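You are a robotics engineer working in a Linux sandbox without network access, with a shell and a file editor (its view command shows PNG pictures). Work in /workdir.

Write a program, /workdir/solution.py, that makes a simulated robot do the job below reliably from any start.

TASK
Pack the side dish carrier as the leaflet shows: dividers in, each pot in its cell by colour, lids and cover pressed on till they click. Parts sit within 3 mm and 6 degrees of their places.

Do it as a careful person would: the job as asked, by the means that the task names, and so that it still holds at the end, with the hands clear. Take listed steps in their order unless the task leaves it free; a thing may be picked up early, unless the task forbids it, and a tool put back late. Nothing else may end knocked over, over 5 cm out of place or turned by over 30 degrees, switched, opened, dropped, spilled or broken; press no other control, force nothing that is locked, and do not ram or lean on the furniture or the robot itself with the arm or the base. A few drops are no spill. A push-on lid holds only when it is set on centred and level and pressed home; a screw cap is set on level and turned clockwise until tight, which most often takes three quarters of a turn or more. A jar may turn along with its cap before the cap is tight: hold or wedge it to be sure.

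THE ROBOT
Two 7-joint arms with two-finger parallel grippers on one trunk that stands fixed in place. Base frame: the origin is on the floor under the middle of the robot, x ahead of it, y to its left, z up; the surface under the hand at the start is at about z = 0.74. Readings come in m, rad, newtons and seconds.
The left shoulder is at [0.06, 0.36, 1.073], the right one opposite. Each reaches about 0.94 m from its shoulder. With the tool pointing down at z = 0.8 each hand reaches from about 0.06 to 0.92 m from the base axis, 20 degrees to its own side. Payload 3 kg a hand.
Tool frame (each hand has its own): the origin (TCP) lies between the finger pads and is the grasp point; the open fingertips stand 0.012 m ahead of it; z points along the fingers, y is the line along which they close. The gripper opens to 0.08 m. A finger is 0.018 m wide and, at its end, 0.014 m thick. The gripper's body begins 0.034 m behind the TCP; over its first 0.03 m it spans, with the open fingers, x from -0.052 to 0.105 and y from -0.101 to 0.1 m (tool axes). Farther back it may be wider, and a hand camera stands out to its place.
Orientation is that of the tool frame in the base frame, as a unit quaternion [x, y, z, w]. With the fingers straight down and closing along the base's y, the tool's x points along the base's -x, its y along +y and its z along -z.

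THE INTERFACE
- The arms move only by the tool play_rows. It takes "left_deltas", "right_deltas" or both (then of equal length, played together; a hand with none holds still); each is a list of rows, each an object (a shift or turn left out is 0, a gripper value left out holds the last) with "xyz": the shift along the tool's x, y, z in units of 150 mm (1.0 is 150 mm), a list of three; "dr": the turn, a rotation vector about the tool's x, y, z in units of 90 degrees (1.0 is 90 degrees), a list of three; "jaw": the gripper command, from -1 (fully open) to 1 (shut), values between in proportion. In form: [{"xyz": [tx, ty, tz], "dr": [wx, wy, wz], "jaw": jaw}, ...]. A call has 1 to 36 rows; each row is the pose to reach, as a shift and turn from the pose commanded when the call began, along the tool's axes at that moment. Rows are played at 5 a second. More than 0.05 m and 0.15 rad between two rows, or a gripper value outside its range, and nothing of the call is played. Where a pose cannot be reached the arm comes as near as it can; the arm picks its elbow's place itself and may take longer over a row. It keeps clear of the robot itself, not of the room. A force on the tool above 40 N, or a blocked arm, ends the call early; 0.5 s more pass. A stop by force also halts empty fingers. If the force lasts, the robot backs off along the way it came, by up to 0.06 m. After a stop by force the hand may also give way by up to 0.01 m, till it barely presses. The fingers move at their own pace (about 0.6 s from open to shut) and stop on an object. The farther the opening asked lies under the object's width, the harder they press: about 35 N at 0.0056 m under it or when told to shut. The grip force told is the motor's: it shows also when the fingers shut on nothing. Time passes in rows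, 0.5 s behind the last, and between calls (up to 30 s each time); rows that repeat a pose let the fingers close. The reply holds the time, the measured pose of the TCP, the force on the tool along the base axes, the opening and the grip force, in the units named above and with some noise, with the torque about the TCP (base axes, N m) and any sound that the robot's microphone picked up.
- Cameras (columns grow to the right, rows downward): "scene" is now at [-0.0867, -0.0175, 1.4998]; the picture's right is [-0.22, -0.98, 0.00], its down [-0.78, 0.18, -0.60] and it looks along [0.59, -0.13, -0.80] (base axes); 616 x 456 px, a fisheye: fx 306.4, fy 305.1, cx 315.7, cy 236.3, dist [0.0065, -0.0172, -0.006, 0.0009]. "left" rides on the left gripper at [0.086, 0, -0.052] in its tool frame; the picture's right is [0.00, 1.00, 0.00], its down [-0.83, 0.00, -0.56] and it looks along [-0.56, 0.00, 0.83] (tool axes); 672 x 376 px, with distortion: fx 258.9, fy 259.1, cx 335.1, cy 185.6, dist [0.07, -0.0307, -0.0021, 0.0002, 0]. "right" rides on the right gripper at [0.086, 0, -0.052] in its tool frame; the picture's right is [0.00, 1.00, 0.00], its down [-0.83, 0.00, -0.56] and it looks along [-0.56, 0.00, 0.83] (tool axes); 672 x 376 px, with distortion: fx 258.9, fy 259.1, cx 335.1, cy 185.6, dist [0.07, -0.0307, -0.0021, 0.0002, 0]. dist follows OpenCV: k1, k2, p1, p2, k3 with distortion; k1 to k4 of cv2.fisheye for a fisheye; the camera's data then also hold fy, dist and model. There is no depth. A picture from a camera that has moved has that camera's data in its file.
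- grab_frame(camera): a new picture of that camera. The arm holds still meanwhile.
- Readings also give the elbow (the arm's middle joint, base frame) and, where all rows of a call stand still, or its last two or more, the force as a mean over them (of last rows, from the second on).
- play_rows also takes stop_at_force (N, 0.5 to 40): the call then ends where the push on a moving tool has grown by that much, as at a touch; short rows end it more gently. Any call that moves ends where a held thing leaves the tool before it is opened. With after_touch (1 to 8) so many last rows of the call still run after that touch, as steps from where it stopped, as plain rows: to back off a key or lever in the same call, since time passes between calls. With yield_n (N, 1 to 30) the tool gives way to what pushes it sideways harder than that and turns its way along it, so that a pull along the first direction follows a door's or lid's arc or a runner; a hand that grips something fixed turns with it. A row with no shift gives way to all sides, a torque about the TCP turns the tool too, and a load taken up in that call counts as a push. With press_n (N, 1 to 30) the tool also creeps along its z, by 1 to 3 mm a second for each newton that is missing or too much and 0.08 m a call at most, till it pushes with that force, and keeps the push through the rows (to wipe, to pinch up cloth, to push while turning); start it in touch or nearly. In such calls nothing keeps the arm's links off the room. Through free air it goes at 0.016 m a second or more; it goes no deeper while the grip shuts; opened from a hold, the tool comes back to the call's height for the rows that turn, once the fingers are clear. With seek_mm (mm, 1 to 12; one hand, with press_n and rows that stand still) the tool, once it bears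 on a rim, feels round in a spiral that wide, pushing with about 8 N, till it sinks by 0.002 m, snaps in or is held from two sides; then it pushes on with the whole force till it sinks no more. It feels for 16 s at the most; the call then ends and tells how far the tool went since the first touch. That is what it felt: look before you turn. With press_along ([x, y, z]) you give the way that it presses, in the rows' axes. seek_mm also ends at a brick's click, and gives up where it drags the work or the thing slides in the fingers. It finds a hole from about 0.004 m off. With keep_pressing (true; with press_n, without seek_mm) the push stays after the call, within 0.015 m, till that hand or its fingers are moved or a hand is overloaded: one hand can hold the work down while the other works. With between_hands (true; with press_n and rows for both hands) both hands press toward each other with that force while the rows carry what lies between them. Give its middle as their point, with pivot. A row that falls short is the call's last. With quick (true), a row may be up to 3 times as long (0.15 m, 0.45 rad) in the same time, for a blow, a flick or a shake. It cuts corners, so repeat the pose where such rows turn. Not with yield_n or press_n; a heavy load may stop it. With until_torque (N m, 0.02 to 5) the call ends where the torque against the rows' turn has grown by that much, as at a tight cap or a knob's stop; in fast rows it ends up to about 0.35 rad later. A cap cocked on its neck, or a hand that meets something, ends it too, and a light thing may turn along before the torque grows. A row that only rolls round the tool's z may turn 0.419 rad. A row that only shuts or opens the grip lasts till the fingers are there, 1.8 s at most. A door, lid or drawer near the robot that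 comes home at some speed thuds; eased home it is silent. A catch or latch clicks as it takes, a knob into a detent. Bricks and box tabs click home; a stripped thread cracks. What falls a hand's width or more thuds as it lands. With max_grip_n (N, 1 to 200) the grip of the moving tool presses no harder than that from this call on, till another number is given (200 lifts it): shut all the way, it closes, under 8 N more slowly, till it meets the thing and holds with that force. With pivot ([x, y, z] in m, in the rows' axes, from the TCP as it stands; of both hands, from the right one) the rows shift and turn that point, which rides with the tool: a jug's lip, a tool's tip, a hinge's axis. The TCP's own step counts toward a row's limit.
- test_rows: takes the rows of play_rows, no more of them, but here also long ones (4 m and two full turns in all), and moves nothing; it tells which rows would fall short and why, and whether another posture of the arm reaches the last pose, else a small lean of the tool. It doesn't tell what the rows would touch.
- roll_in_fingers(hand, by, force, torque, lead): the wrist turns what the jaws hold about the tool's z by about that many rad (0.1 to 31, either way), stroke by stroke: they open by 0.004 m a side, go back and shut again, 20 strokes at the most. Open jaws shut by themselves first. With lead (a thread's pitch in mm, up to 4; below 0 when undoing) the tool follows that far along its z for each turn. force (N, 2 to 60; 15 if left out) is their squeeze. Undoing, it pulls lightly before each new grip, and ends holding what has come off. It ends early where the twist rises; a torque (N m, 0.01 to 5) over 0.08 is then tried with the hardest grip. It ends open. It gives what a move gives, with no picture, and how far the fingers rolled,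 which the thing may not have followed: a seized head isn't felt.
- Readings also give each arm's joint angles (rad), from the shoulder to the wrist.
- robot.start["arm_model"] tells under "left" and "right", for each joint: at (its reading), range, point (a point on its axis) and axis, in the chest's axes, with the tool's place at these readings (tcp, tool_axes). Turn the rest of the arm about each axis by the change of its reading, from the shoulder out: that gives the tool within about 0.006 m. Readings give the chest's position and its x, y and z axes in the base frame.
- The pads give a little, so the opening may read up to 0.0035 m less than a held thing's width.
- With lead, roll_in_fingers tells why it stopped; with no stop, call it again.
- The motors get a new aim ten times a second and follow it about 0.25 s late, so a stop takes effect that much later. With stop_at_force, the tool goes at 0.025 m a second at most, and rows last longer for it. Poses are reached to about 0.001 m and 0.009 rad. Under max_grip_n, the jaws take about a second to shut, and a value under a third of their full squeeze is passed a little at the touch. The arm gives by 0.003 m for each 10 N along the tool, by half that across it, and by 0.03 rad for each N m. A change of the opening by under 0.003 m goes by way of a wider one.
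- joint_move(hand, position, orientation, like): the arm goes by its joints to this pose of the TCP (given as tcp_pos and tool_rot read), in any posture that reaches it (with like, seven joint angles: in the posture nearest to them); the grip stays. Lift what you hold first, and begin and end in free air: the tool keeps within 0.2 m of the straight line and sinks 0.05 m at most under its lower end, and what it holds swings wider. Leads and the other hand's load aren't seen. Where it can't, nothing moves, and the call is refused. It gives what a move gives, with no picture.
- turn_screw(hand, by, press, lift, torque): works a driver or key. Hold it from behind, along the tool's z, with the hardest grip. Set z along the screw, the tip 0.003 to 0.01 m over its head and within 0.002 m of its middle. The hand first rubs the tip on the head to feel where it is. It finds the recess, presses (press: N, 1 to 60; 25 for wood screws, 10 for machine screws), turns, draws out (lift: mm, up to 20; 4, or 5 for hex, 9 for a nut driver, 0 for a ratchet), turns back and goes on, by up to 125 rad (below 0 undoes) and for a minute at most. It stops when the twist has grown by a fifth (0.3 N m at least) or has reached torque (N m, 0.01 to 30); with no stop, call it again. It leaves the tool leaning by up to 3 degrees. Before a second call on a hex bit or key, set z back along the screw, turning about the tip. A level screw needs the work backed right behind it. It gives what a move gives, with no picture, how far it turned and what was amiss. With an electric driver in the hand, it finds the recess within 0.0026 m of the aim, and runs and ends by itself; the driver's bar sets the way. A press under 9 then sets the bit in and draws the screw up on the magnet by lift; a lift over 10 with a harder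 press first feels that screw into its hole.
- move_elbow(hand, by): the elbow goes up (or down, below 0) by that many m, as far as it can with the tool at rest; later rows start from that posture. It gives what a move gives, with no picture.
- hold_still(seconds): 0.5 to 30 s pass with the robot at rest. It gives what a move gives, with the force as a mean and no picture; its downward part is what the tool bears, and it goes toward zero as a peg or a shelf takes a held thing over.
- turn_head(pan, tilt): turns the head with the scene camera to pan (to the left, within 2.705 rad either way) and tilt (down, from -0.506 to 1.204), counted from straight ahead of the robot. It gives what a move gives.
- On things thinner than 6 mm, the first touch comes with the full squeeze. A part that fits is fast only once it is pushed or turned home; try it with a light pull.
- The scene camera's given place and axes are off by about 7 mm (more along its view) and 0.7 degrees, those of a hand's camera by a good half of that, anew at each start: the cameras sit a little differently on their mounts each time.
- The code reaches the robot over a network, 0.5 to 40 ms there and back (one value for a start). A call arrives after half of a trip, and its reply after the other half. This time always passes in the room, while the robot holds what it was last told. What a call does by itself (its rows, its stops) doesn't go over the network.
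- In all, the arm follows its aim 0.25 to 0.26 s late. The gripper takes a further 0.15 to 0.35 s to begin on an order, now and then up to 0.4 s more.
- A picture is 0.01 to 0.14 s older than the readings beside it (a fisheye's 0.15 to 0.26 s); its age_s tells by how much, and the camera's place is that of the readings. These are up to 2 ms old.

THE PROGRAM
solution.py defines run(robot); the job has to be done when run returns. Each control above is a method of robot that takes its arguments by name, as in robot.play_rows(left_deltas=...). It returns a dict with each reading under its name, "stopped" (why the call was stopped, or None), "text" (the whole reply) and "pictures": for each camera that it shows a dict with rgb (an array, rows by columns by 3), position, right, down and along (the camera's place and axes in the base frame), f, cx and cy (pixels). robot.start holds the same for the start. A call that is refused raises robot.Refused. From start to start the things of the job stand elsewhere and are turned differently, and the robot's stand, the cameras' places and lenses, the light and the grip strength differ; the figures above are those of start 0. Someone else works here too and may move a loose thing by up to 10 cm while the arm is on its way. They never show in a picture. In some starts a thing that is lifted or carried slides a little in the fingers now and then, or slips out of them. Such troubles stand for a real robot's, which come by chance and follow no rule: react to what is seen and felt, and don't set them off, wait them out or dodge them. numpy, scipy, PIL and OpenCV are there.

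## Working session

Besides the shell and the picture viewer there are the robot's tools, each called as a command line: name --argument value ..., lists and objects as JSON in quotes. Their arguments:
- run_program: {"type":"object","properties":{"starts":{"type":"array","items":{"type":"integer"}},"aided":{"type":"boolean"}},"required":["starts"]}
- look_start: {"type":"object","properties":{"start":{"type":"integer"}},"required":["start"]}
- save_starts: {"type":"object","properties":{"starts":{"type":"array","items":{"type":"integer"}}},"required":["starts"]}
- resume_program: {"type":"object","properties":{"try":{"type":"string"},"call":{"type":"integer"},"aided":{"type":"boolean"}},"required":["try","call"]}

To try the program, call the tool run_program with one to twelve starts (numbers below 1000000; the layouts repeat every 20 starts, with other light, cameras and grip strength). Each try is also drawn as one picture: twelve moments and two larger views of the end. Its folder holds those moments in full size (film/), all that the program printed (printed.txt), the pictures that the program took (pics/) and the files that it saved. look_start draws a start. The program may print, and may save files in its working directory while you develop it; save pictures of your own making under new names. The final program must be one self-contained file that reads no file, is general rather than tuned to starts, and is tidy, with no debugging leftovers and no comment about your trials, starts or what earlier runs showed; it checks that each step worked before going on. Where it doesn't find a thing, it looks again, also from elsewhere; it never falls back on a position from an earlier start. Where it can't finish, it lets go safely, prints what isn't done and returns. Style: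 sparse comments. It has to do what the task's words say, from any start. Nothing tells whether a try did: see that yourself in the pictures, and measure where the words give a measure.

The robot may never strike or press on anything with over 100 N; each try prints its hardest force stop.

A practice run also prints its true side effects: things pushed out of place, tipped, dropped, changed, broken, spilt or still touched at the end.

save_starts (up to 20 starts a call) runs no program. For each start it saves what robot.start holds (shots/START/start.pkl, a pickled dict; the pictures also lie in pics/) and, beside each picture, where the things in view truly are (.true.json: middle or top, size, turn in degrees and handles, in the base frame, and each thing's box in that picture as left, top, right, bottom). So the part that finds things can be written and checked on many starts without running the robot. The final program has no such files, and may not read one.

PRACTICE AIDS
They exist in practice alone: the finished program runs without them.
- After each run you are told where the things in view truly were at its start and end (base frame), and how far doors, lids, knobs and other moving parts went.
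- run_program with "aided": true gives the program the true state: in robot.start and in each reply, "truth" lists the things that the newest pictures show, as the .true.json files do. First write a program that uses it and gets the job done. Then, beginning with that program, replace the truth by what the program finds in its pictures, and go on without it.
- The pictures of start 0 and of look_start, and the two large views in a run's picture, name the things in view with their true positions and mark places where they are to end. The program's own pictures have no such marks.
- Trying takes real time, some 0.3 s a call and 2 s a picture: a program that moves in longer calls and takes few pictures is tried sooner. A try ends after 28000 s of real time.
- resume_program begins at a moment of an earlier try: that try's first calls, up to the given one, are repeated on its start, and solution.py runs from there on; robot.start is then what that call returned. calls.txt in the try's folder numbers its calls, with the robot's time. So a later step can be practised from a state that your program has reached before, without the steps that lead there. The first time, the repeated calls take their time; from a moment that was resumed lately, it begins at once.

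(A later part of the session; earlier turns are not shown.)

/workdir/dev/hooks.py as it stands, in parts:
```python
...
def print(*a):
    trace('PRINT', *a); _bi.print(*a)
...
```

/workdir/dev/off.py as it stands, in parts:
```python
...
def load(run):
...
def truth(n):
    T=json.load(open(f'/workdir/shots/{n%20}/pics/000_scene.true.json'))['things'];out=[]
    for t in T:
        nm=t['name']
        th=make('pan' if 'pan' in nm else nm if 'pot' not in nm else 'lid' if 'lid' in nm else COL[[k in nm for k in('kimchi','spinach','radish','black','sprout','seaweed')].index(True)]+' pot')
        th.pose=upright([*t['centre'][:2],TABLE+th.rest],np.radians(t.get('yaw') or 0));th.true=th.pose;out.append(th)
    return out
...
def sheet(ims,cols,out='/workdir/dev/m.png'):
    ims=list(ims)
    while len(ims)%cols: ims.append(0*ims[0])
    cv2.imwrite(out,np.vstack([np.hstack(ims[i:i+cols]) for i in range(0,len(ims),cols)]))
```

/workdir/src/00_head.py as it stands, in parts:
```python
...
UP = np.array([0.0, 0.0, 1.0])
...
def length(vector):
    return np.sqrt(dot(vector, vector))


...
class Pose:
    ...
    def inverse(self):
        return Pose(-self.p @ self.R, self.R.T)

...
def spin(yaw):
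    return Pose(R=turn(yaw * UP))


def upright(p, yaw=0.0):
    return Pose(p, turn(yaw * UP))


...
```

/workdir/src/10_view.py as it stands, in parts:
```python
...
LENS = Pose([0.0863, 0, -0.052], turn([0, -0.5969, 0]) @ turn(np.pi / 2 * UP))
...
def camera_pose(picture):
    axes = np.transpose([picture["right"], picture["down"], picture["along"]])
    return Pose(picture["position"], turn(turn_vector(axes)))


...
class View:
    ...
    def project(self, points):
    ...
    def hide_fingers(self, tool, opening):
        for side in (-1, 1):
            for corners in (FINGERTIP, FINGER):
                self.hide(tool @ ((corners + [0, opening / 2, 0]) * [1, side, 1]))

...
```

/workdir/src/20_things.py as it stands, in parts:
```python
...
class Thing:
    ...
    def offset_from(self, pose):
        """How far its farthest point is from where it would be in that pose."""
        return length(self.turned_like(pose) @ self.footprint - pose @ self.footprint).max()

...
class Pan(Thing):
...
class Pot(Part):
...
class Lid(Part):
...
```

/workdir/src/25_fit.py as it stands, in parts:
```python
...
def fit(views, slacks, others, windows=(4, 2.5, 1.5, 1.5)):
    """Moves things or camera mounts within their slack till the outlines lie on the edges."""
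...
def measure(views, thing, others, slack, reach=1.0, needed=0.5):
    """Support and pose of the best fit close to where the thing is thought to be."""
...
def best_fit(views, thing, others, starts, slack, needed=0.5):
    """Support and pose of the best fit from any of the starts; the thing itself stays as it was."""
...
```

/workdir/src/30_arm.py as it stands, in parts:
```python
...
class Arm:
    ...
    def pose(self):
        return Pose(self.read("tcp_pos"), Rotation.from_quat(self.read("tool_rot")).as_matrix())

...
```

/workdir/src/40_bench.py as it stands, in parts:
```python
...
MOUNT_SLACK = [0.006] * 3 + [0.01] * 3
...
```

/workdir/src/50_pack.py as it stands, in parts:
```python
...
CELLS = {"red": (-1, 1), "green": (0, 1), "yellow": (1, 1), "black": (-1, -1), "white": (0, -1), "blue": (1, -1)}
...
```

run_program --starts '[80,81,82,83,84,85,86,87,88,89,90,91]'

```text
start 80: the program ran to its end; ended at 498 s after 310 calls; force stops 0; side effects: none; picture: runs/028_start80/film.png
truly, at the start (base frame, m): carrier pan middle [0.493, -0.119, 0.753], turned -91.0 degrees; long divider middle [0.671, -0.113, 0.762], turned -97.0 degrees; short divider middle [0.612, -0.106, 0.762], turned -97.0 degrees; short divider middle [0.641, -0.109, 0.762], turned -97.0 degrees; kimchi pot middle [0.426, 0.188, 0.763], turned 175.0 degrees; spinach pot middle [0.681, 0.051, 0.763], turned -150.0 degrees; pickled radish pot middle [0.58, 0.286, 0.763], turned 68.0 degrees; black bean pot middle [0.403, 0.075, 0.763], turned -108.0 degrees; bean sprout pot middle [0.614, 0.172, 0.763], turned 113.0 degrees; seaweed pot middle [0.553, 0.085, 0.763], turned 21.0 degrees; pot lid middle [0.356, -0.02, 0.751], turned -106.0 degrees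; pot lid middle [0.349, -0.111, 0.751], turned 82.0 degrees; pot lid middle [0.358, -0.2, 0.751], turned 150.0 degrees; pot lid middle [0.413, -0.298, 0.751], turned 91.0 degrees; pot lid middle [0.513, -0.287, 0.751], turned 97.0 degrees; pot lid middle [0.677, -0.289, 0.751], turned 80.0 degrees
truly, at the end (base frame, m): carrier pan middle [0.493, -0.119, 0.753], turned -91.0 degrees; carrier cover middle [0.493, -0.119, 0.798], turned 90.0 degrees; brown carton back bottom flap middle [0.606, 0.725, 0.751], turned to 0.0 degrees (shut 90.0, open 0.0)
truly, parts that move: brown carton back bottom flap turns from 90 (shut) to 0 (open) degrees: 0 at the start, 0 to 0 on the way, 0 at the end
The carrier is packed.

start 81: the program ran to its end; ended at 551 s after 344 calls; force stops 0; side effects: none; picture: runs/028_start81/film.png
truly, at the start (base frame, m): carrier pan middle [0.461, -0.165, 0.753], turned -95.0 degrees; long divider middle [0.659, -0.142, 0.762], turned -90.0 degrees; short divider middle [0.599, -0.141, 0.762], turned -90.0 degrees; short divider middle [0.629, -0.141, 0.762], turned -90.0 degrees; kimchi pot middle [0.325, 0.239, 0.763], turned -126.0 degrees; spinach pot middle [0.516, 0.037, 0.763], turned -118.0 degrees; pickled radish pot middle [0.468, 0.201, 0.763], turned -127.0 degrees; black bean pot middle [0.365, 0.141, 0.763], turned -78.0 degrees; bean sprout pot middle [0.636, 0.174, 0.763], turned -118.0 degrees; seaweed pot middle [0.382, 0.041, 0.763], turned 150.0 degrees; pot lid middle [0.277, -0.033, 0.751], turned -3.0 degrees; pot lid middle [0.311, -0.161, 0.751], turned 58.0 degrees; pot lid middle [0.303, -0.28, 0.751], turned -107.0 degrees; pot lid middle [0.373, -0.388, 0.751],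 turned 74.0 degrees; pot lid middle [0.485, -0.34, 0.751], turned 41.0 degrees; pot lid middle [0.626, -0.333, 0.751], turned 172.0 degrees
truly, at the end (base frame, m): carrier pan middle [0.461, -0.165, 0.753], turned -95.0 degrees; carrier cover middle [0.461, -0.165, 0.798], turned 85.0 degrees; brown carton right bottom flap middle [0.56, 0.64, 0.744], turned to -0.0 degrees (shut 90.0, open 0.0); brown carton back bottom flap middle [0.556, 0.675, 0.751], turned to 0.0 degrees (shut 90.0, open 0.0); brown carton back wall middle [0.65, 0.675, 0.751], turned to 178.0 degrees (shut 90.0, open 0.0); red tape gun middle [0.658, 0.457, 0.769], turned 6.0 degrees; brown carton front bottom flap middle [0.556, 0.825, 0.742], turned to 0.0 degrees (shut 90.0, open 0.0)
truly, parts that move: brown carton right bottom flap turns from 90 (shut) to 0 (open) degrees: -0 at the start, -0 to -0 on the way, -0 at the end; brown carton back bottom flap turns from 90 (shut) to 0 (open) degrees: 0 at the start, 0 to 0 on the way, 0 at the end; brown carton back wall turns from 90 (shut) to 0 (open) degrees: 178 at the start, 178 to 178 on the way, 178 at the end; brown carton front bottom flap turns from 90 (shut) to 0 (open) degrees: 0 at the start, 0 to 0 on the way, 0 at the end
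Trying again: the white pot is not between the fingers.
The carrier is packed.

start 82: the program ran to its end; ended at 596 s after 378 calls; force stops 0; side effects: none; picture: runs/028_start82/film.png
truly, at the start (base frame, m): carrier pan middle [0.554, 0.046, 0.753], turned -95.0 degrees; long divider middle [0.754, 0.037, 0.762], turned -69.0 degrees; short divider middle [0.698, 0.015, 0.762], turned -69.0 degrees; short divider middle [0.726, 0.026, 0.762], turned -69.0 degrees; kimchi pot middle [0.412, 0.336, 0.763], turned 58.0 degrees; spinach pot middle [0.751, 0.191, 0.763], turned -177.0 degrees; pickled radish pot middle [0.557, 0.328, 0.763], turned 65.0 degrees; black bean pot middle [0.434, 0.218, 0.763], turned -48.0 degrees; bean sprout pot middle [0.674, 0.346, 0.763], turned -69.0 degrees; seaweed pot middle [0.549, 0.236, 0.763], turned 0.0 degrees; pot lid middle [0.413, 0.129, 0.751], turned 91.0 degrees; pot lid middle [0.415, 0.023, 0.751], turned 20.0 degrees; pot lid middle [0.412, -0.064, 0.751], turned 93.0 degrees; pot lid middle [0.425, -0.158, 0.751], turned 15.0 degrees; pot lid middle [0.535, -0.168, 0.751], turned 117.0 degrees; pot lid middle [0.679, -0.167, 0.751], turned 170.0 degrees
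truly, at the end (base frame, m): carrier pan middle [0.554, 0.046, 0.753], turned -95.0 degrees; carrier cover middle [0.554, 0.046, 0.798], turned 86.0 degrees
The left short divider sits 7 mm off in the fingers.
Trying again: the green pot has left the fingers.
Trying again: the white pot is not between the fingers.
The lid of the green pot sits 10 mm off in the fingers.
Trying again: the lid of the green pot needs a new grip.
The carrier is packed.

start 83: the program ran to its end; ended at 514 s after 326 calls; force stops 0; side effects: none; picture: runs/028_start83/film.png
truly, at the start (base frame, m): carrier pan middle [0.451, -0.023, 0.753], turned -83.0 degrees; long divider middle [0.648, -0.082, 0.762], turned -98.0 degrees; short divider middle [0.589, -0.074, 0.762], turned -98.0 degrees; short divider middle [0.618, -0.078, 0.762], turned -98.0 degrees; kimchi pot middle [0.332, 0.334, 0.763], turned 111.0 degrees; spinach pot middle [0.627, 0.169, 0.763], turned 20.0 degrees; pickled radish pot middle [0.434, 0.325, 0.763], turned 20.0 degrees; black bean pot middle [0.384, 0.196, 0.763], turned 22.0 degrees; bean sprout pot middle [0.626, 0.314, 0.763], turned -25.0 degrees; seaweed pot middle [0.508, 0.223, 0.763], turned -1.0 degrees; pot lid middle [0.311, 0.06, 0.751], turned 93.0 degrees; pot lid middle [0.298, -0.021, 0.751], turned 102.0 degrees; pot lid middle [0.3, -0.155, 0.751], turned 102.0 degrees; pot lid middle [0.381, -0.195, 0.751], turned 91.0 degrees; pot lid middle [0.471, -0.205, 0.751], turned 88.0 degrees; pot lid middle [0.57, -0.192, 0.751], turned -170.0 degrees
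truly, at the end (base frame, m): carrier pan middle [0.452, -0.023, 0.753], turned -83.0 degrees; carrier cover middle [0.452, -0.023, 0.798], turned 97.0 degrees; red tape gun middle [0.659, 0.607, 0.769], turned 6.0 degrees; bed plate middle [0.595, -0.805, 0.768], turned -90.0 degrees; brown carton back bottom flap middle [0.556, 0.825, 0.751], turned to 0.0 degrees (shut 90.0, open 0.0)
truly, parts that move: brown carton back bottom flap turns from 90 (shut) to 0 (open) degrees: 0 at the start, 0 to 0 on the way, 0 at the end
Trying again: the green pot is not between the fingers.
The carrier is packed.

start 84: the program ran to its end; ended at 486 s after 312 calls; force stops 0; side effects: none; picture: runs/028_start84/film.png
truly, at the start (base frame, m): carrier pan middle [0.455, 0.03, 0.753], turned -90.0 degrees; long divider middle [0.644, 0.051, 0.762], turned -78.0 degrees; short divider middle [0.585, 0.038, 0.762], turned -78.0 degrees; short divider middle [0.614, 0.044, 0.762], turned -78.0 degrees; kimchi pot middle [0.318, 0.348, 0.763], turned 81.0 degrees; spinach pot middle [0.561, 0.273, 0.763], turned 16.0 degrees; pickled radish pot middle [0.453, 0.298, 0.763], turned -62.0 degrees; black bean pot middle [0.351, 0.224, 0.763], turned 158.0 degrees; bean sprout pot middle [0.456, 0.42, 0.763], turned 73.0 degrees; seaweed pot middle [0.458, 0.205, 0.763], turned -57.0 degrees; pot lid middle [0.313, 0.114, 0.751], turned -179.0 degrees; pot lid middle [0.328, 0.036, 0.751], turned 98.0 degrees; pot lid middle [0.317, -0.064, 0.751], turned -85.0 degrees; pot lid middle [0.311, -0.16, 0.751], turned 74.0 degrees; pot lid middle [0.419, -0.157, 0.751], turned 80.0 degrees; pot lid middle [0.625, -0.098, 0.751], turned -98.0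 degrees
truly, at the end (base frame, m): carrier pan middle [0.455, 0.03, 0.753], turned -90.0 degrees; carrier cover middle [0.455, 0.03, 0.798], turned 90.0 degrees; bed plate middle [0.595, -0.755, 0.768], turned -90.0 degrees; red tape gun middle [0.658, 0.657, 0.769], turned 6.0 degrees
The carrier is packed.

start 85: the program ran to its end; ended at 582 s after 379 calls; force stops 0; side effects: none; picture: runs/028_start85/film.png
truly, at the start (base frame, m): carrier pan middle [0.555, -0.07, 0.753], turned -90.0 degrees; long divider middle [0.72, -0.004, 0.762], turned -93.0 degrees; short divider middle [0.66, -0.001, 0.762], turned -93.0 degrees; short divider middle [0.69, -0.002, 0.762], turned -93.0 degrees; kimchi pot middle [0.463, 0.27, 0.763], turned -51.0 degrees; spinach pot middle [0.642, 0.117, 0.763], turned -137.0 degrees; pickled radish pot middle [0.553, 0.223, 0.763], turned -88.0 degrees; black bean pot middle [0.477, 0.162, 0.763], turned -75.0 degrees; bean sprout pot middle [0.65, 0.248, 0.763], turned -76.0 degrees; seaweed pot middle [0.561, 0.079, 0.763], turned 90.0 degrees; pot lid middle [0.42, 0.014, 0.751], turned 47.0 degrees; pot lid middle [0.394, -0.079, 0.751], turned -95.0 degrees; pot lid middle [0.428, -0.167, 0.751], turned -3.0 degrees; pot lid middle [0.44, -0.314, 0.751], turned 112.0 degrees; pot lid middle [0.565, -0.3, 0.751], turned 2.0 degrees; pot lid middle [0.667, -0.238, 0.751], turned -100.0 degrees
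truly, at the end (base frame, m): carrier pan middle [0.555, -0.07, 0.753], turned -90.0 degrees; carrier cover middle [0.555, -0.07, 0.798], turned 90.0 degrees
The white pot sits 2 mm off in the fingers.
The lid of the red pot sits 7 mm off in the fingers.
Trying again: the lid of the red pot needs a new grip.
Trying again: the lid of the red pot is not between the fingers.
The carrier is packed.

start 86: the program ran to its end; ended at 499 s after 313 calls; force stops 1, the hardest at 40 N; side effects: none; picture: runs/028_start86/film.png
truly, at the start (base frame, m): carrier pan middle [0.551, -0.03, 0.753], turned -89.0 degrees; long divider middle [0.728, -0.003, 0.762], turned -75.0 degrees; short divider middle [0.67, -0.018, 0.762], turned -75.0 degrees; short divider middle [0.699, -0.01, 0.762], turned -75.0 degrees; kimchi pot middle [0.446, 0.297, 0.763], turned -70.0 degrees; spinach pot middle [0.699, 0.175, 0.763], turned -89.0 degrees; pickled radish pot middle [0.555, 0.292, 0.763], turned 17.0 degrees; black bean pot middle [0.417, 0.196, 0.763], turned 82.0 degrees; bean sprout pot middle [0.724, 0.257, 0.763], turned -82.0 degrees; seaweed pot middle [0.618, 0.168, 0.763], turned -40.0 degrees; pot lid middle [0.418, 0.102, 0.751], turned -41.0 degrees; pot lid middle [0.403, -0.023, 0.751], turned 49.0 degrees; pot lid middle [0.368, -0.177, 0.751], turned 119.0 degrees; pot lid middle [0.473, -0.203, 0.751], turned 88.0 degrees; pot lid middle [0.569, -0.212, 0.751], turned 95.0 degrees; pot lid middle [0.682, -0.319, 0.751], turned 167.0 degrees
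truly, at the end (base frame, m): carrier pan middle [0.551, -0.03, 0.753], turned -89.0 degrees; carrier cover middle [0.551, -0.03, 0.798], turned -89.0 degrees
The carrier is packed.

start 87: the program ran to its end; ended at 540 s after 328 calls; force stops 0; side effects: none; picture: runs/028_start87/film.png
truly, at the start (base frame, m): carrier pan middle [0.608, -0.137, 0.753], turned -92.0 degrees; long divider middle [0.804, -0.134, 0.762], turned -86.0 degrees; short divider middle [0.745, -0.139, 0.762], turned -86.0 degrees; short divider middle [0.774, -0.137, 0.762], turned -86.0 degrees; kimchi pot middle [0.499, 0.229, 0.763], turned 132.0 degrees; spinach pot middle [0.728, 0.021, 0.763], turned -91.0 degrees; pickled radish pot middle [0.589, 0.158, 0.763], turned -78.0 degrees; black bean pot middle [0.533, 0.045, 0.763], turned 95.0 degrees; bean sprout pot middle [0.763, 0.143, 0.763], turned 2.0 degrees; seaweed pot middle [0.631, 0.03, 0.763], turned -94.0 degrees; pot lid middle [0.457, -0.067, 0.751], turned 164.0 degrees; pot lid middle [0.464, -0.164, 0.751], turned 101.0 degrees; pot lid middle [0.454, -0.26, 0.751], turned 100.0 degrees; pot lid middle [0.52, -0.369, 0.751], turned 116.0 degrees; pot lid middle [0.626, -0.38, 0.751], turned 67.0 degrees; pot lid middle [0.745, -0.326, 0.751], turned -92.0 degrees
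truly, at the end (base frame, m): carrier pan middle [0.608, -0.138, 0.753], turned -92.0 degrees; carrier cover middle [0.608, -0.138, 0.798], turned -92.0 degrees
Trying again: the lid of the red pot is not between the fingers.
The carrier is packed.

start 88: the program ran to its end; ended at 584 s after 364 calls; force stops 0; side effects: none; picture: runs/028_start88/film.png
truly, at the start (base frame, m): carrier pan middle [0.505, -0.02, 0.753], turned -90.0 degrees; long divider middle [0.687, -0.03, 0.762], turned -89.0 degrees; short divider middle [0.627, -0.031, 0.762], turned -89.0 degrees; short divider middle [0.657, -0.031, 0.762], turned -89.0 degrees; kimchi pot middle [0.345, 0.214, 0.763], turned -169.0 degrees; spinach pot middle [0.658, 0.15, 0.763], turned 0.0 degrees; pickled radish pot middle [0.631, 0.231, 0.763], turned 119.0 degrees; black bean pot middle [0.421, 0.151, 0.763], turned -174.0 degrees; bean sprout pot middle [0.631, 0.362, 0.763], turned -20.0 degrees; seaweed pot middle [0.53, 0.211, 0.763], turned 146.0 degrees; pot lid middle [0.324, 0.088, 0.751], turned 67.0 degrees; pot lid middle [0.355, -0.009, 0.751], turned 113.0 degrees; pot lid middle [0.352, -0.147, 0.751], turned 81.0 degrees; pot lid middle [0.439, -0.196, 0.751], turned 83.0 degrees; pot lid middle [0.549, -0.196, 0.751], turned 93.0 degrees; pot lid middle [0.694, -0.198, 0.751], turned -82.0 degrees
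truly, at the end (base frame, m): carrier pan middle [0.505, -0.02, 0.753], turned -90.0 degrees; carrier cover middle [0.505, -0.02, 0.798], turned 90.0 degrees
Trying again: the yellow pot has left the fingers.
Trying again: the lid of the white pot is not between the fingers.
The carrier is packed.

start 89: the program ran to its end; ended at 524 s after 317 calls; force stops 0; side effects: none; picture: runs/028_start89/film.png
truly, at the start (base frame, m): carrier pan middle [0.605, -0.17, 0.753], turned -90.0 degrees; long divider middle [0.792, -0.193, 0.762], turned -95.0 degrees; short divider middle [0.732, -0.188, 0.762], turned -95.0 degrees; short divider middle [0.762, -0.191, 0.762], turned -95.0 degrees; kimchi pot middle [0.463, 0.138, 0.763], turned 26.0 degrees; spinach pot middle [0.725, -0.041, 0.763], turned 83.0 degrees; pickled radish pot middle [0.567, 0.114, 0.763], turned -69.0 degrees; black bean pot middle [0.522, 0.037, 0.763], turned 88.0 degrees; bean sprout pot middle [0.691, 0.209, 0.763], turned 38.0 degrees; seaweed pot middle [0.704, 0.033, 0.763], turned -99.0 degrees; pot lid middle [0.472, -0.073, 0.751], turned -129.0 degrees; pot lid middle [0.479, -0.167, 0.751], turned 92.0 degrees; pot lid middle [0.452, -0.26, 0.751], turned -61.0 degrees; pot lid middle [0.539, -0.364, 0.751], turned 67.0 degrees; pot lid middle [0.625, -0.328, 0.751], turned 92.0 degrees; pot lid middle [0.769, -0.351, 0.751], turned 40.0 degrees
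truly, at the end (base frame, m): carrier pan middle [0.605, -0.17, 0.753], turned -90.0 degrees; carrier cover middle [0.605, -0.17, 0.798], turned 90.0 degrees
The long divider sits 8 mm off in the fingers.
The carrier is packed.

start 90: the program ran to its end; ended at 540 s after 315 calls; force stops 0; side effects: none; picture: runs/028_start90/film.png
truly, at the start (base frame, m): carrier pan middle [0.611, -0.131, 0.753], turned -86.0 degrees; long divider middle [0.788, -0.125, 0.762], turned -87.0 degrees; short divider middle [0.728, -0.129, 0.762], turned -87.0 degrees; short divider middle [0.758, -0.127, 0.762], turned -87.0 degrees; kimchi pot middle [0.455, 0.122, 0.763], turned -87.0 degrees; spinach pot middle [0.754, 0.087, 0.763], turned -95.0 degrees; pickled radish pot middle [0.573, 0.215, 0.763], turned -96.0 degrees; black bean pot middle [0.54, 0.069, 0.763], turned -60.0 degrees; bean sprout pot middle [0.745, 0.273, 0.763], turned -87.0 degrees; seaweed pot middle [0.66, 0.068, 0.763], turned -172.0 degrees; pot lid middle [0.459, -0.025, 0.751], turned 78.0 degrees; pot lid middle [0.445, -0.105, 0.751], turned 89.0 degrees; pot lid middle [0.451, -0.25, 0.751], turned 107.0 degrees; pot lid middle [0.534, -0.303, 0.751], turned 87.0 degrees; pot lid middle [0.623, -0.299, 0.751], turned 74.0 degrees; pot lid middle [0.709, -0.296, 0.751], turned 90.0 degrees
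truly, at the end (base frame, m): carrier pan middle [0.611, -0.131, 0.753], turned -86.0 degrees; carrier cover middle [0.611, -0.131, 0.798], turned 94.0 degrees
The carrier is packed.

start 91: the program ran to its end; ended at 532 s after 316 calls; force stops 1, the hardest at 40 N; side effects: none; picture: runs/028_start91/film.png
truly, at the start (base frame, m): carrier pan middle [0.605, -0.184, 0.753], turned -88.0 degrees; long divider middle [0.779, -0.131, 0.762], turned -83.0 degrees; short divider middle [0.72, -0.138, 0.762], turned -83.0 degrees; short divider middle [0.75, -0.135, 0.762], turned -83.0 degrees; kimchi pot middle [0.5, 0.201, 0.763], turned -142.0 degrees; spinach pot middle [0.689, 0.022, 0.763], turned -76.0 degrees; pickled radish pot middle [0.612, 0.119, 0.763], turned -147.0 degrees; black bean pot middle [0.51, 0.0, 0.763], turned -176.0 degrees; bean sprout pot middle [0.635, 0.25, 0.763], turned -167.0 degrees; seaweed pot middle [0.606, -0.028, 0.763], turned 83.0 degrees; pot lid middle [0.475, -0.078, 0.751], turned 90.0 degrees; pot lid middle [0.458, -0.172, 0.751], turned 112.0 degrees; pot lid middle [0.454, -0.298, 0.751], turned 75.0 degrees; pot lid middle [0.535, -0.345, 0.751], turned 90.0 degrees; pot lid middle [0.61, -0.34, 0.751], turned 91.0 degrees; pot lid middle [0.764, -0.344, 0.751], turned 89.0 degrees
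truly, at the end (base frame, m): carrier pan middle [0.605, -0.184, 0.753], turned -88.0 degrees; carrier cover middle [0.605, -0.184, 0.798], turned 92.0 degrees
The carrier is packed.
```

```bash
cd /workdir/runs/028_start86; ls; ls pics | head -8; ls pics | wc -l; sed -n '200,215p' calls.txt | cut -c1-260; grep -n -i 'force\b.*stop\|40 N' calls.txt | head -5 | cut -c1-300; cat pics/$(ls pics | grep json | sed -n 30p); cat ../../dev/judge.py
```

```text
calls.txt
film
film.png
pics
printed.txt
solution.py
000_left.json
000_left.png
000_right.json
000_right.png
000_scene.json
000_scene.png
003_right.json
003_right.png
176
200 326.9 s play_rows
201 329.0 s play_rows
202 330.4 s play_rows
203 331.9 s play_rows
204 331.9 s grab_frame
205 334.4 s play_rows
206 334.4 s grab_frame
207 335.8 s play_rows
208 338.0 s play_rows
209 338.0 s grab_frame
210 341.3 s play_rows
211 342.3 s play_rows
212 343.6 s play_rows
213 347.2 s play_rows
214 347.2 s grab_frame
215 348.4 s play_rows
{"position": [0.6736, 0.0904, 0.8295], "right": [0.9678, 0.2516, 0.0012], "down": [0.2084, -0.8044, 0.5562], "along": [0.1409, -0.5381, -0.8311], "f": 258.9, "cx": 335.1, "cy": 185.6, "fy": 259.1, "dist": [0.07, -0.0307, -0.0021, 0.0002, 0], "model": "radial", "age_s": 0.034}import pickle,sys,glob,numpy as np
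for run in sorted(sum((glob.glob(f'/workdir/runs/{a}*') for a in sys.argv[1:]),[])):
    L=pickle.load(open(run+'/log.pkl','rb'))
    T=[e[6] for e in L if e[6] and sum('lid' in x['name'] for x in e[6])==6 and any('pan' in x['name'] for x in e[6])]
    I=[l for l in open(run+'/trace.txt') if l.startswith('INSPECT')]
    own=dict((k,(d,o)) for l in I for k,d,o in eval(l[8:]))
    s=f"{run.split('/')[-1]} own {[o for k,(d,o) in own.items() if 'lid' in k or 'pot' not in k]}"
    if T:
        pan=[x for x in T[-1] if 'pan' in x['name']][0];R=L[-1][5]['pan'][1]
        q=np.array([(np.array(x['centre'])-pan['centre'])@R for x in T[-1] if 'lid' in x['name']])*1000
        e=np.hypot((q[:,0]+34)%68-34,abs(q[:,1])-34);s+=f' true lids {e[q[:,2]>30].round(1).tolist()} z{set(q[:,2].round().astype(int).tolist())}'
    print(s)
```

```bash
cd /workdir/dev; cat > chk.py <<'E'
from off import *
import os
class C: shift=np.zeros(3);twist=np.eye(3);mount=Pose()
ims=[]
for d in sorted(glob.glob(f'../runs/{sys.argv[1]}_*'),key=lambda d:int(d.split('start')[1])):
    n=int(d.split('start')[1]);p0=[t for t in truth(n) if t.name=='pan'][0].pose;p0=p0@spin(np.pi*(p0.R[0,1]<0))
    pots=[Pot(c,upright([x*.068,y*.034,.004])) for c,(x,y) in CELLS.items()];lids=[Lid(p) for p in pots];pan=Pan('pan');best={}
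    for f in sorted(glob.glob(d+'/pics/*t.json'))[35:]:
        j=json.load(open(f));c=camera_pose(j);q=c.inverse()@(p0.p+.03*UP)
        if not(.2<q[2]<.33 and length(q[:2])<.09):continue
        j['rgb']=cv2.imread(f[:-4]+'png')[...,::-1];v=View(j,C);v.hide_fingers(c@LENS.inverse(),.08);pan.pose=p0
        fit([v],{pan:[.01,.01,.005,0,0,.05]},[],(10,6,4,2.5,1.5))
        for k,T in(('pots',pots),('lids',lids)):
            r=[]
            for t in T:
                t.holder=pan;t.local=t.seat;s,p=best_fit([v],t,[pan],[t.pose],t.seat_slack);r.append((s,t.offset_from(p)*1000 if p else 99))
            s=np.mean([a*(b<4) for a,b in r])+min(a for a,b in r)
            if s>best.get(k,(0,))[0]:
                g=np.stack(np.meshgrid(np.linspace(-.12,.12,250),np.linspace(.085,-.085,177),[.05]),-1)[:,:,0]
                best[k]=(s,max(b for a,b in r),cv2.remap(j['rgb'][...,::-1],v.project(pan.pose@g),None,cv2.INTER_CUBIC))
    print(n,*[f'{k} {b[0]:.1f} worst {b[1]:.1f}' for k,b in best.items()],end='; ')
    for k in('pots','lids'): ims.append(cv2.putText(best[k][2],str(n),(2,12),0,.45,(0,255,255)))
sheet(ims,6)
E
python chk.py 028
```

```text
80 pots 1.6 worst 1.4 lids 1.9 worst 1.1; 81 pots 1.7 worst 2.2 lids 1.9 worst 2.1; 82 pots 1.7 worst 0.9 lids 1.3 worst 3.5; 83 pots 1.7 worst 1.1 lids 1.8 worst 1.1; 84 pots 1.8 worst 0.8 lids 1.9 worst 1.4; 85 pots 1.8 worst 2.2 lids 1.9 worst 2.0; 86 pots 1.7 worst 1.9 lids 1.9 worst 1.7; 87 pots 1.8 worst 2.4 lids 1.4 worst 3.1; 88 pots 1.7 worst 1.2 lids 1.7 worst 1.8; 89 pots 1.8 worst 1.3 lids 1.9 worst 1.5; 90 pots 1.6 worst 2.5 lids 1.5 worst 1.6; 91 pots 1.6 worst 2.3 lids 1.9 worst 2.4; 
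```

View /workdir/dev/m.png

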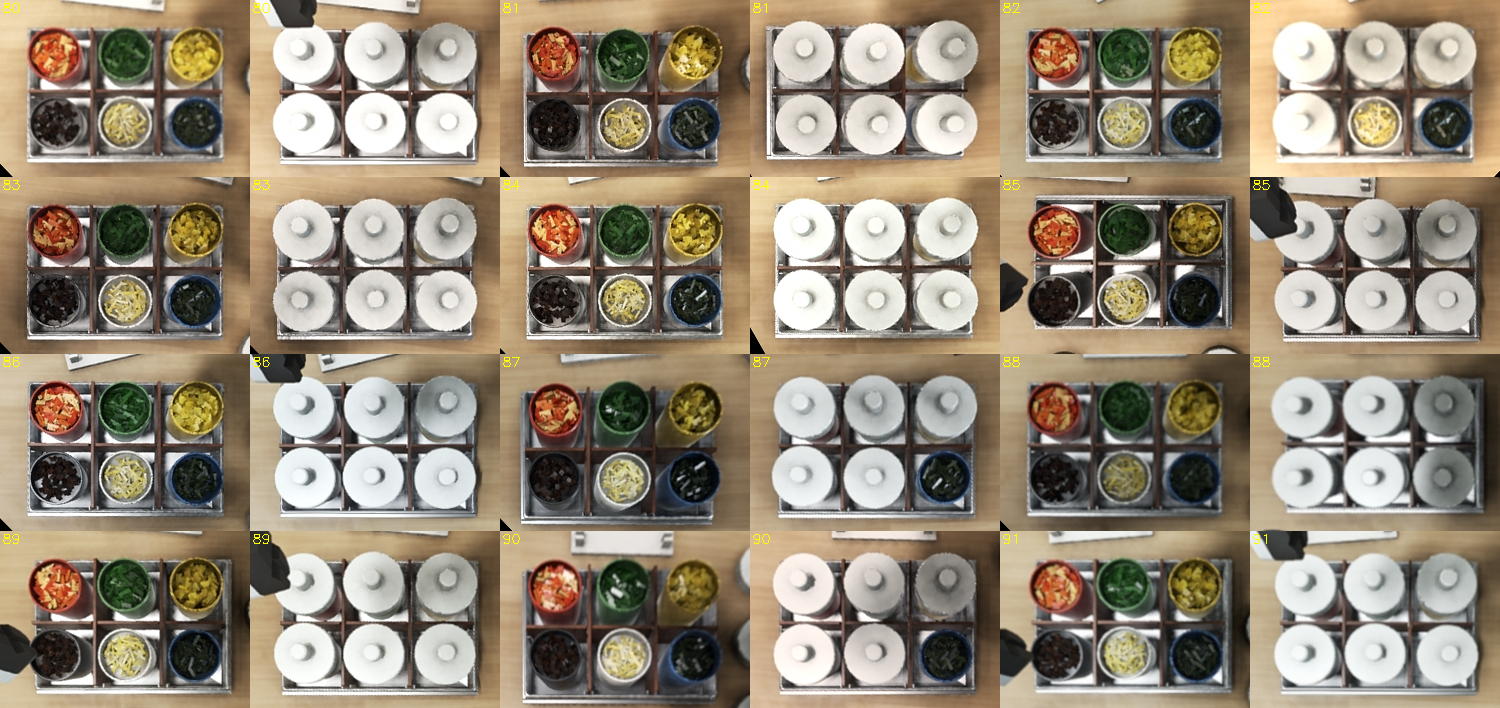

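```bash
cd /workdir/dev; cat > chk.py <<'E'
from off import *
import os
class C(Camera):
    def __init__(s): s.shift=np.zeros(3);s.twist=np.eye(3);s.mount=Pose()
def view(f):
    j=json.load(open(f));j['rgb']=cv2.imread(f[:-4]+'png')[...,::-1];v=View(j,cams['left' in f]);v.hide_fingers(v.nominal@LENS.inverse(),.08);return v
ims=[]
for d in sorted(glob.glob(f'../runs/{sys.argv[1]}_*'),key=lambda d:int(d.split('start')[1])):
    n=int(d.split('start')[1]);p0=[t for t in truth(n) if t.name=='pan'][0].pose;p0=p0@spin(np.pi*(p0.R[0,1]<0));cams=[C(),C()]
    pots=[Pot(c,upright([x*.068,y*.034,.004])) for c,(x,y) in CELLS.items()];lids=[Lid(p) for p in pots];pan=Pan('pan');best={}
    F=sorted(glob.glob(d+'/pics/*t.json'));pan.pose=p0;vs=[view(f) for f in F[2:15]];M={c:MOUNT_SLACK for c in cams}
    fit(vs,{pan:pan.level_slack,**M},[],(20,14,10,6,4,2.5));fit(vs,{**{t:t.level_slack for t in [pan]+[t for t in truth(n) if t.name=='lid']},**M},[]);p0=pan.pose
    for f in F[35:]:
        q=camera_pose(json.load(open(f))).inverse()@(p0.p+.03*UP)
        if not(.17<q[2]<.36 and length(q[:2])<.1):continue
        v=view(f);pan.pose=p0;fit([v],{pan:pan.level_slack},[],(10,6,4,2.5,1.5))
        for k,T in(('pots',pots),('lids',lids)):
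            r=[];pp=pan.pose
            for t in pots+lids: t.holder=pan;t.local=t.seat
            pan.pose=p0;pan.pose=measure([v],pan,pots+T,pan.level_slack)[1] or pp
            for t in T:
                s,p=best_fit([v],t,[pan],[t.pose],t.seat_slack);r.append((s,t.offset_from(p)*1000 if p else 99))
            s=np.mean([a for a,b in r])+min(a for a,b in r)
            if s>best.get(k,(0,))[0]:
                g=np.stack(np.meshgrid(np.linspace(-.12,.12,200),np.linspace(.085,-.085,142),[.05]),-1)[:,:,0]
                best[k]=(s,max(b for a,b in r),cv2.remap(v.picture['rgb'][...,::-1],v.project(pan.pose@g),None,cv2.INTER_CUBIC),os.path.basename(f)[:3])
    print(n,*[f'{k}@{b[3]} {b[0]:.1f} worst {b[1]:.1f}' for k,b in best.items()],end='; ')
    for k in('pots','lids'): ims.append(cv2.putText(best[k][2],str(n),(2,12),0,.45,(0,255,255)))
sheet(ims,6)
E
python chk.py 028
```

```text
80 pots@217 1.6 worst 1.3 lids@327 1.9 worst 1.1; 81 pots@231 1.7 worst 2.1 lids@361 2.0 worst 1.7; 82 pots@252 1.8 worst 0.8 lids@397 1.9 worst 1.0; 83 pots@233 1.7 worst 1.2 lids@342 1.9 worst 1.2; 84 pots@219 1.7 worst 0.6 lids@329 1.9 worst 0.9; 85 pots@251 1.8 worst 2.2 lids@399 1.9 worst 1.9; 86 pots@217 1.6 worst 1.3 lids@329 1.9 worst 1.8; 87 pots@221 1.7 worst 2.2 lids@346 1.9 worst 1.6; 88 pots@238 1.7 worst 1.6 lids@380 1.9 worst 2.1; 89 pots@226 1.7 worst 1.6 lids@335 1.9 worst 1.7; 90 pots@222 1.7 worst 1.9 lids@332 1.9 worst 1.0; 91 pots@221 1.7 worst 2.6 lids@331 1.9 worst 1.6; 
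```

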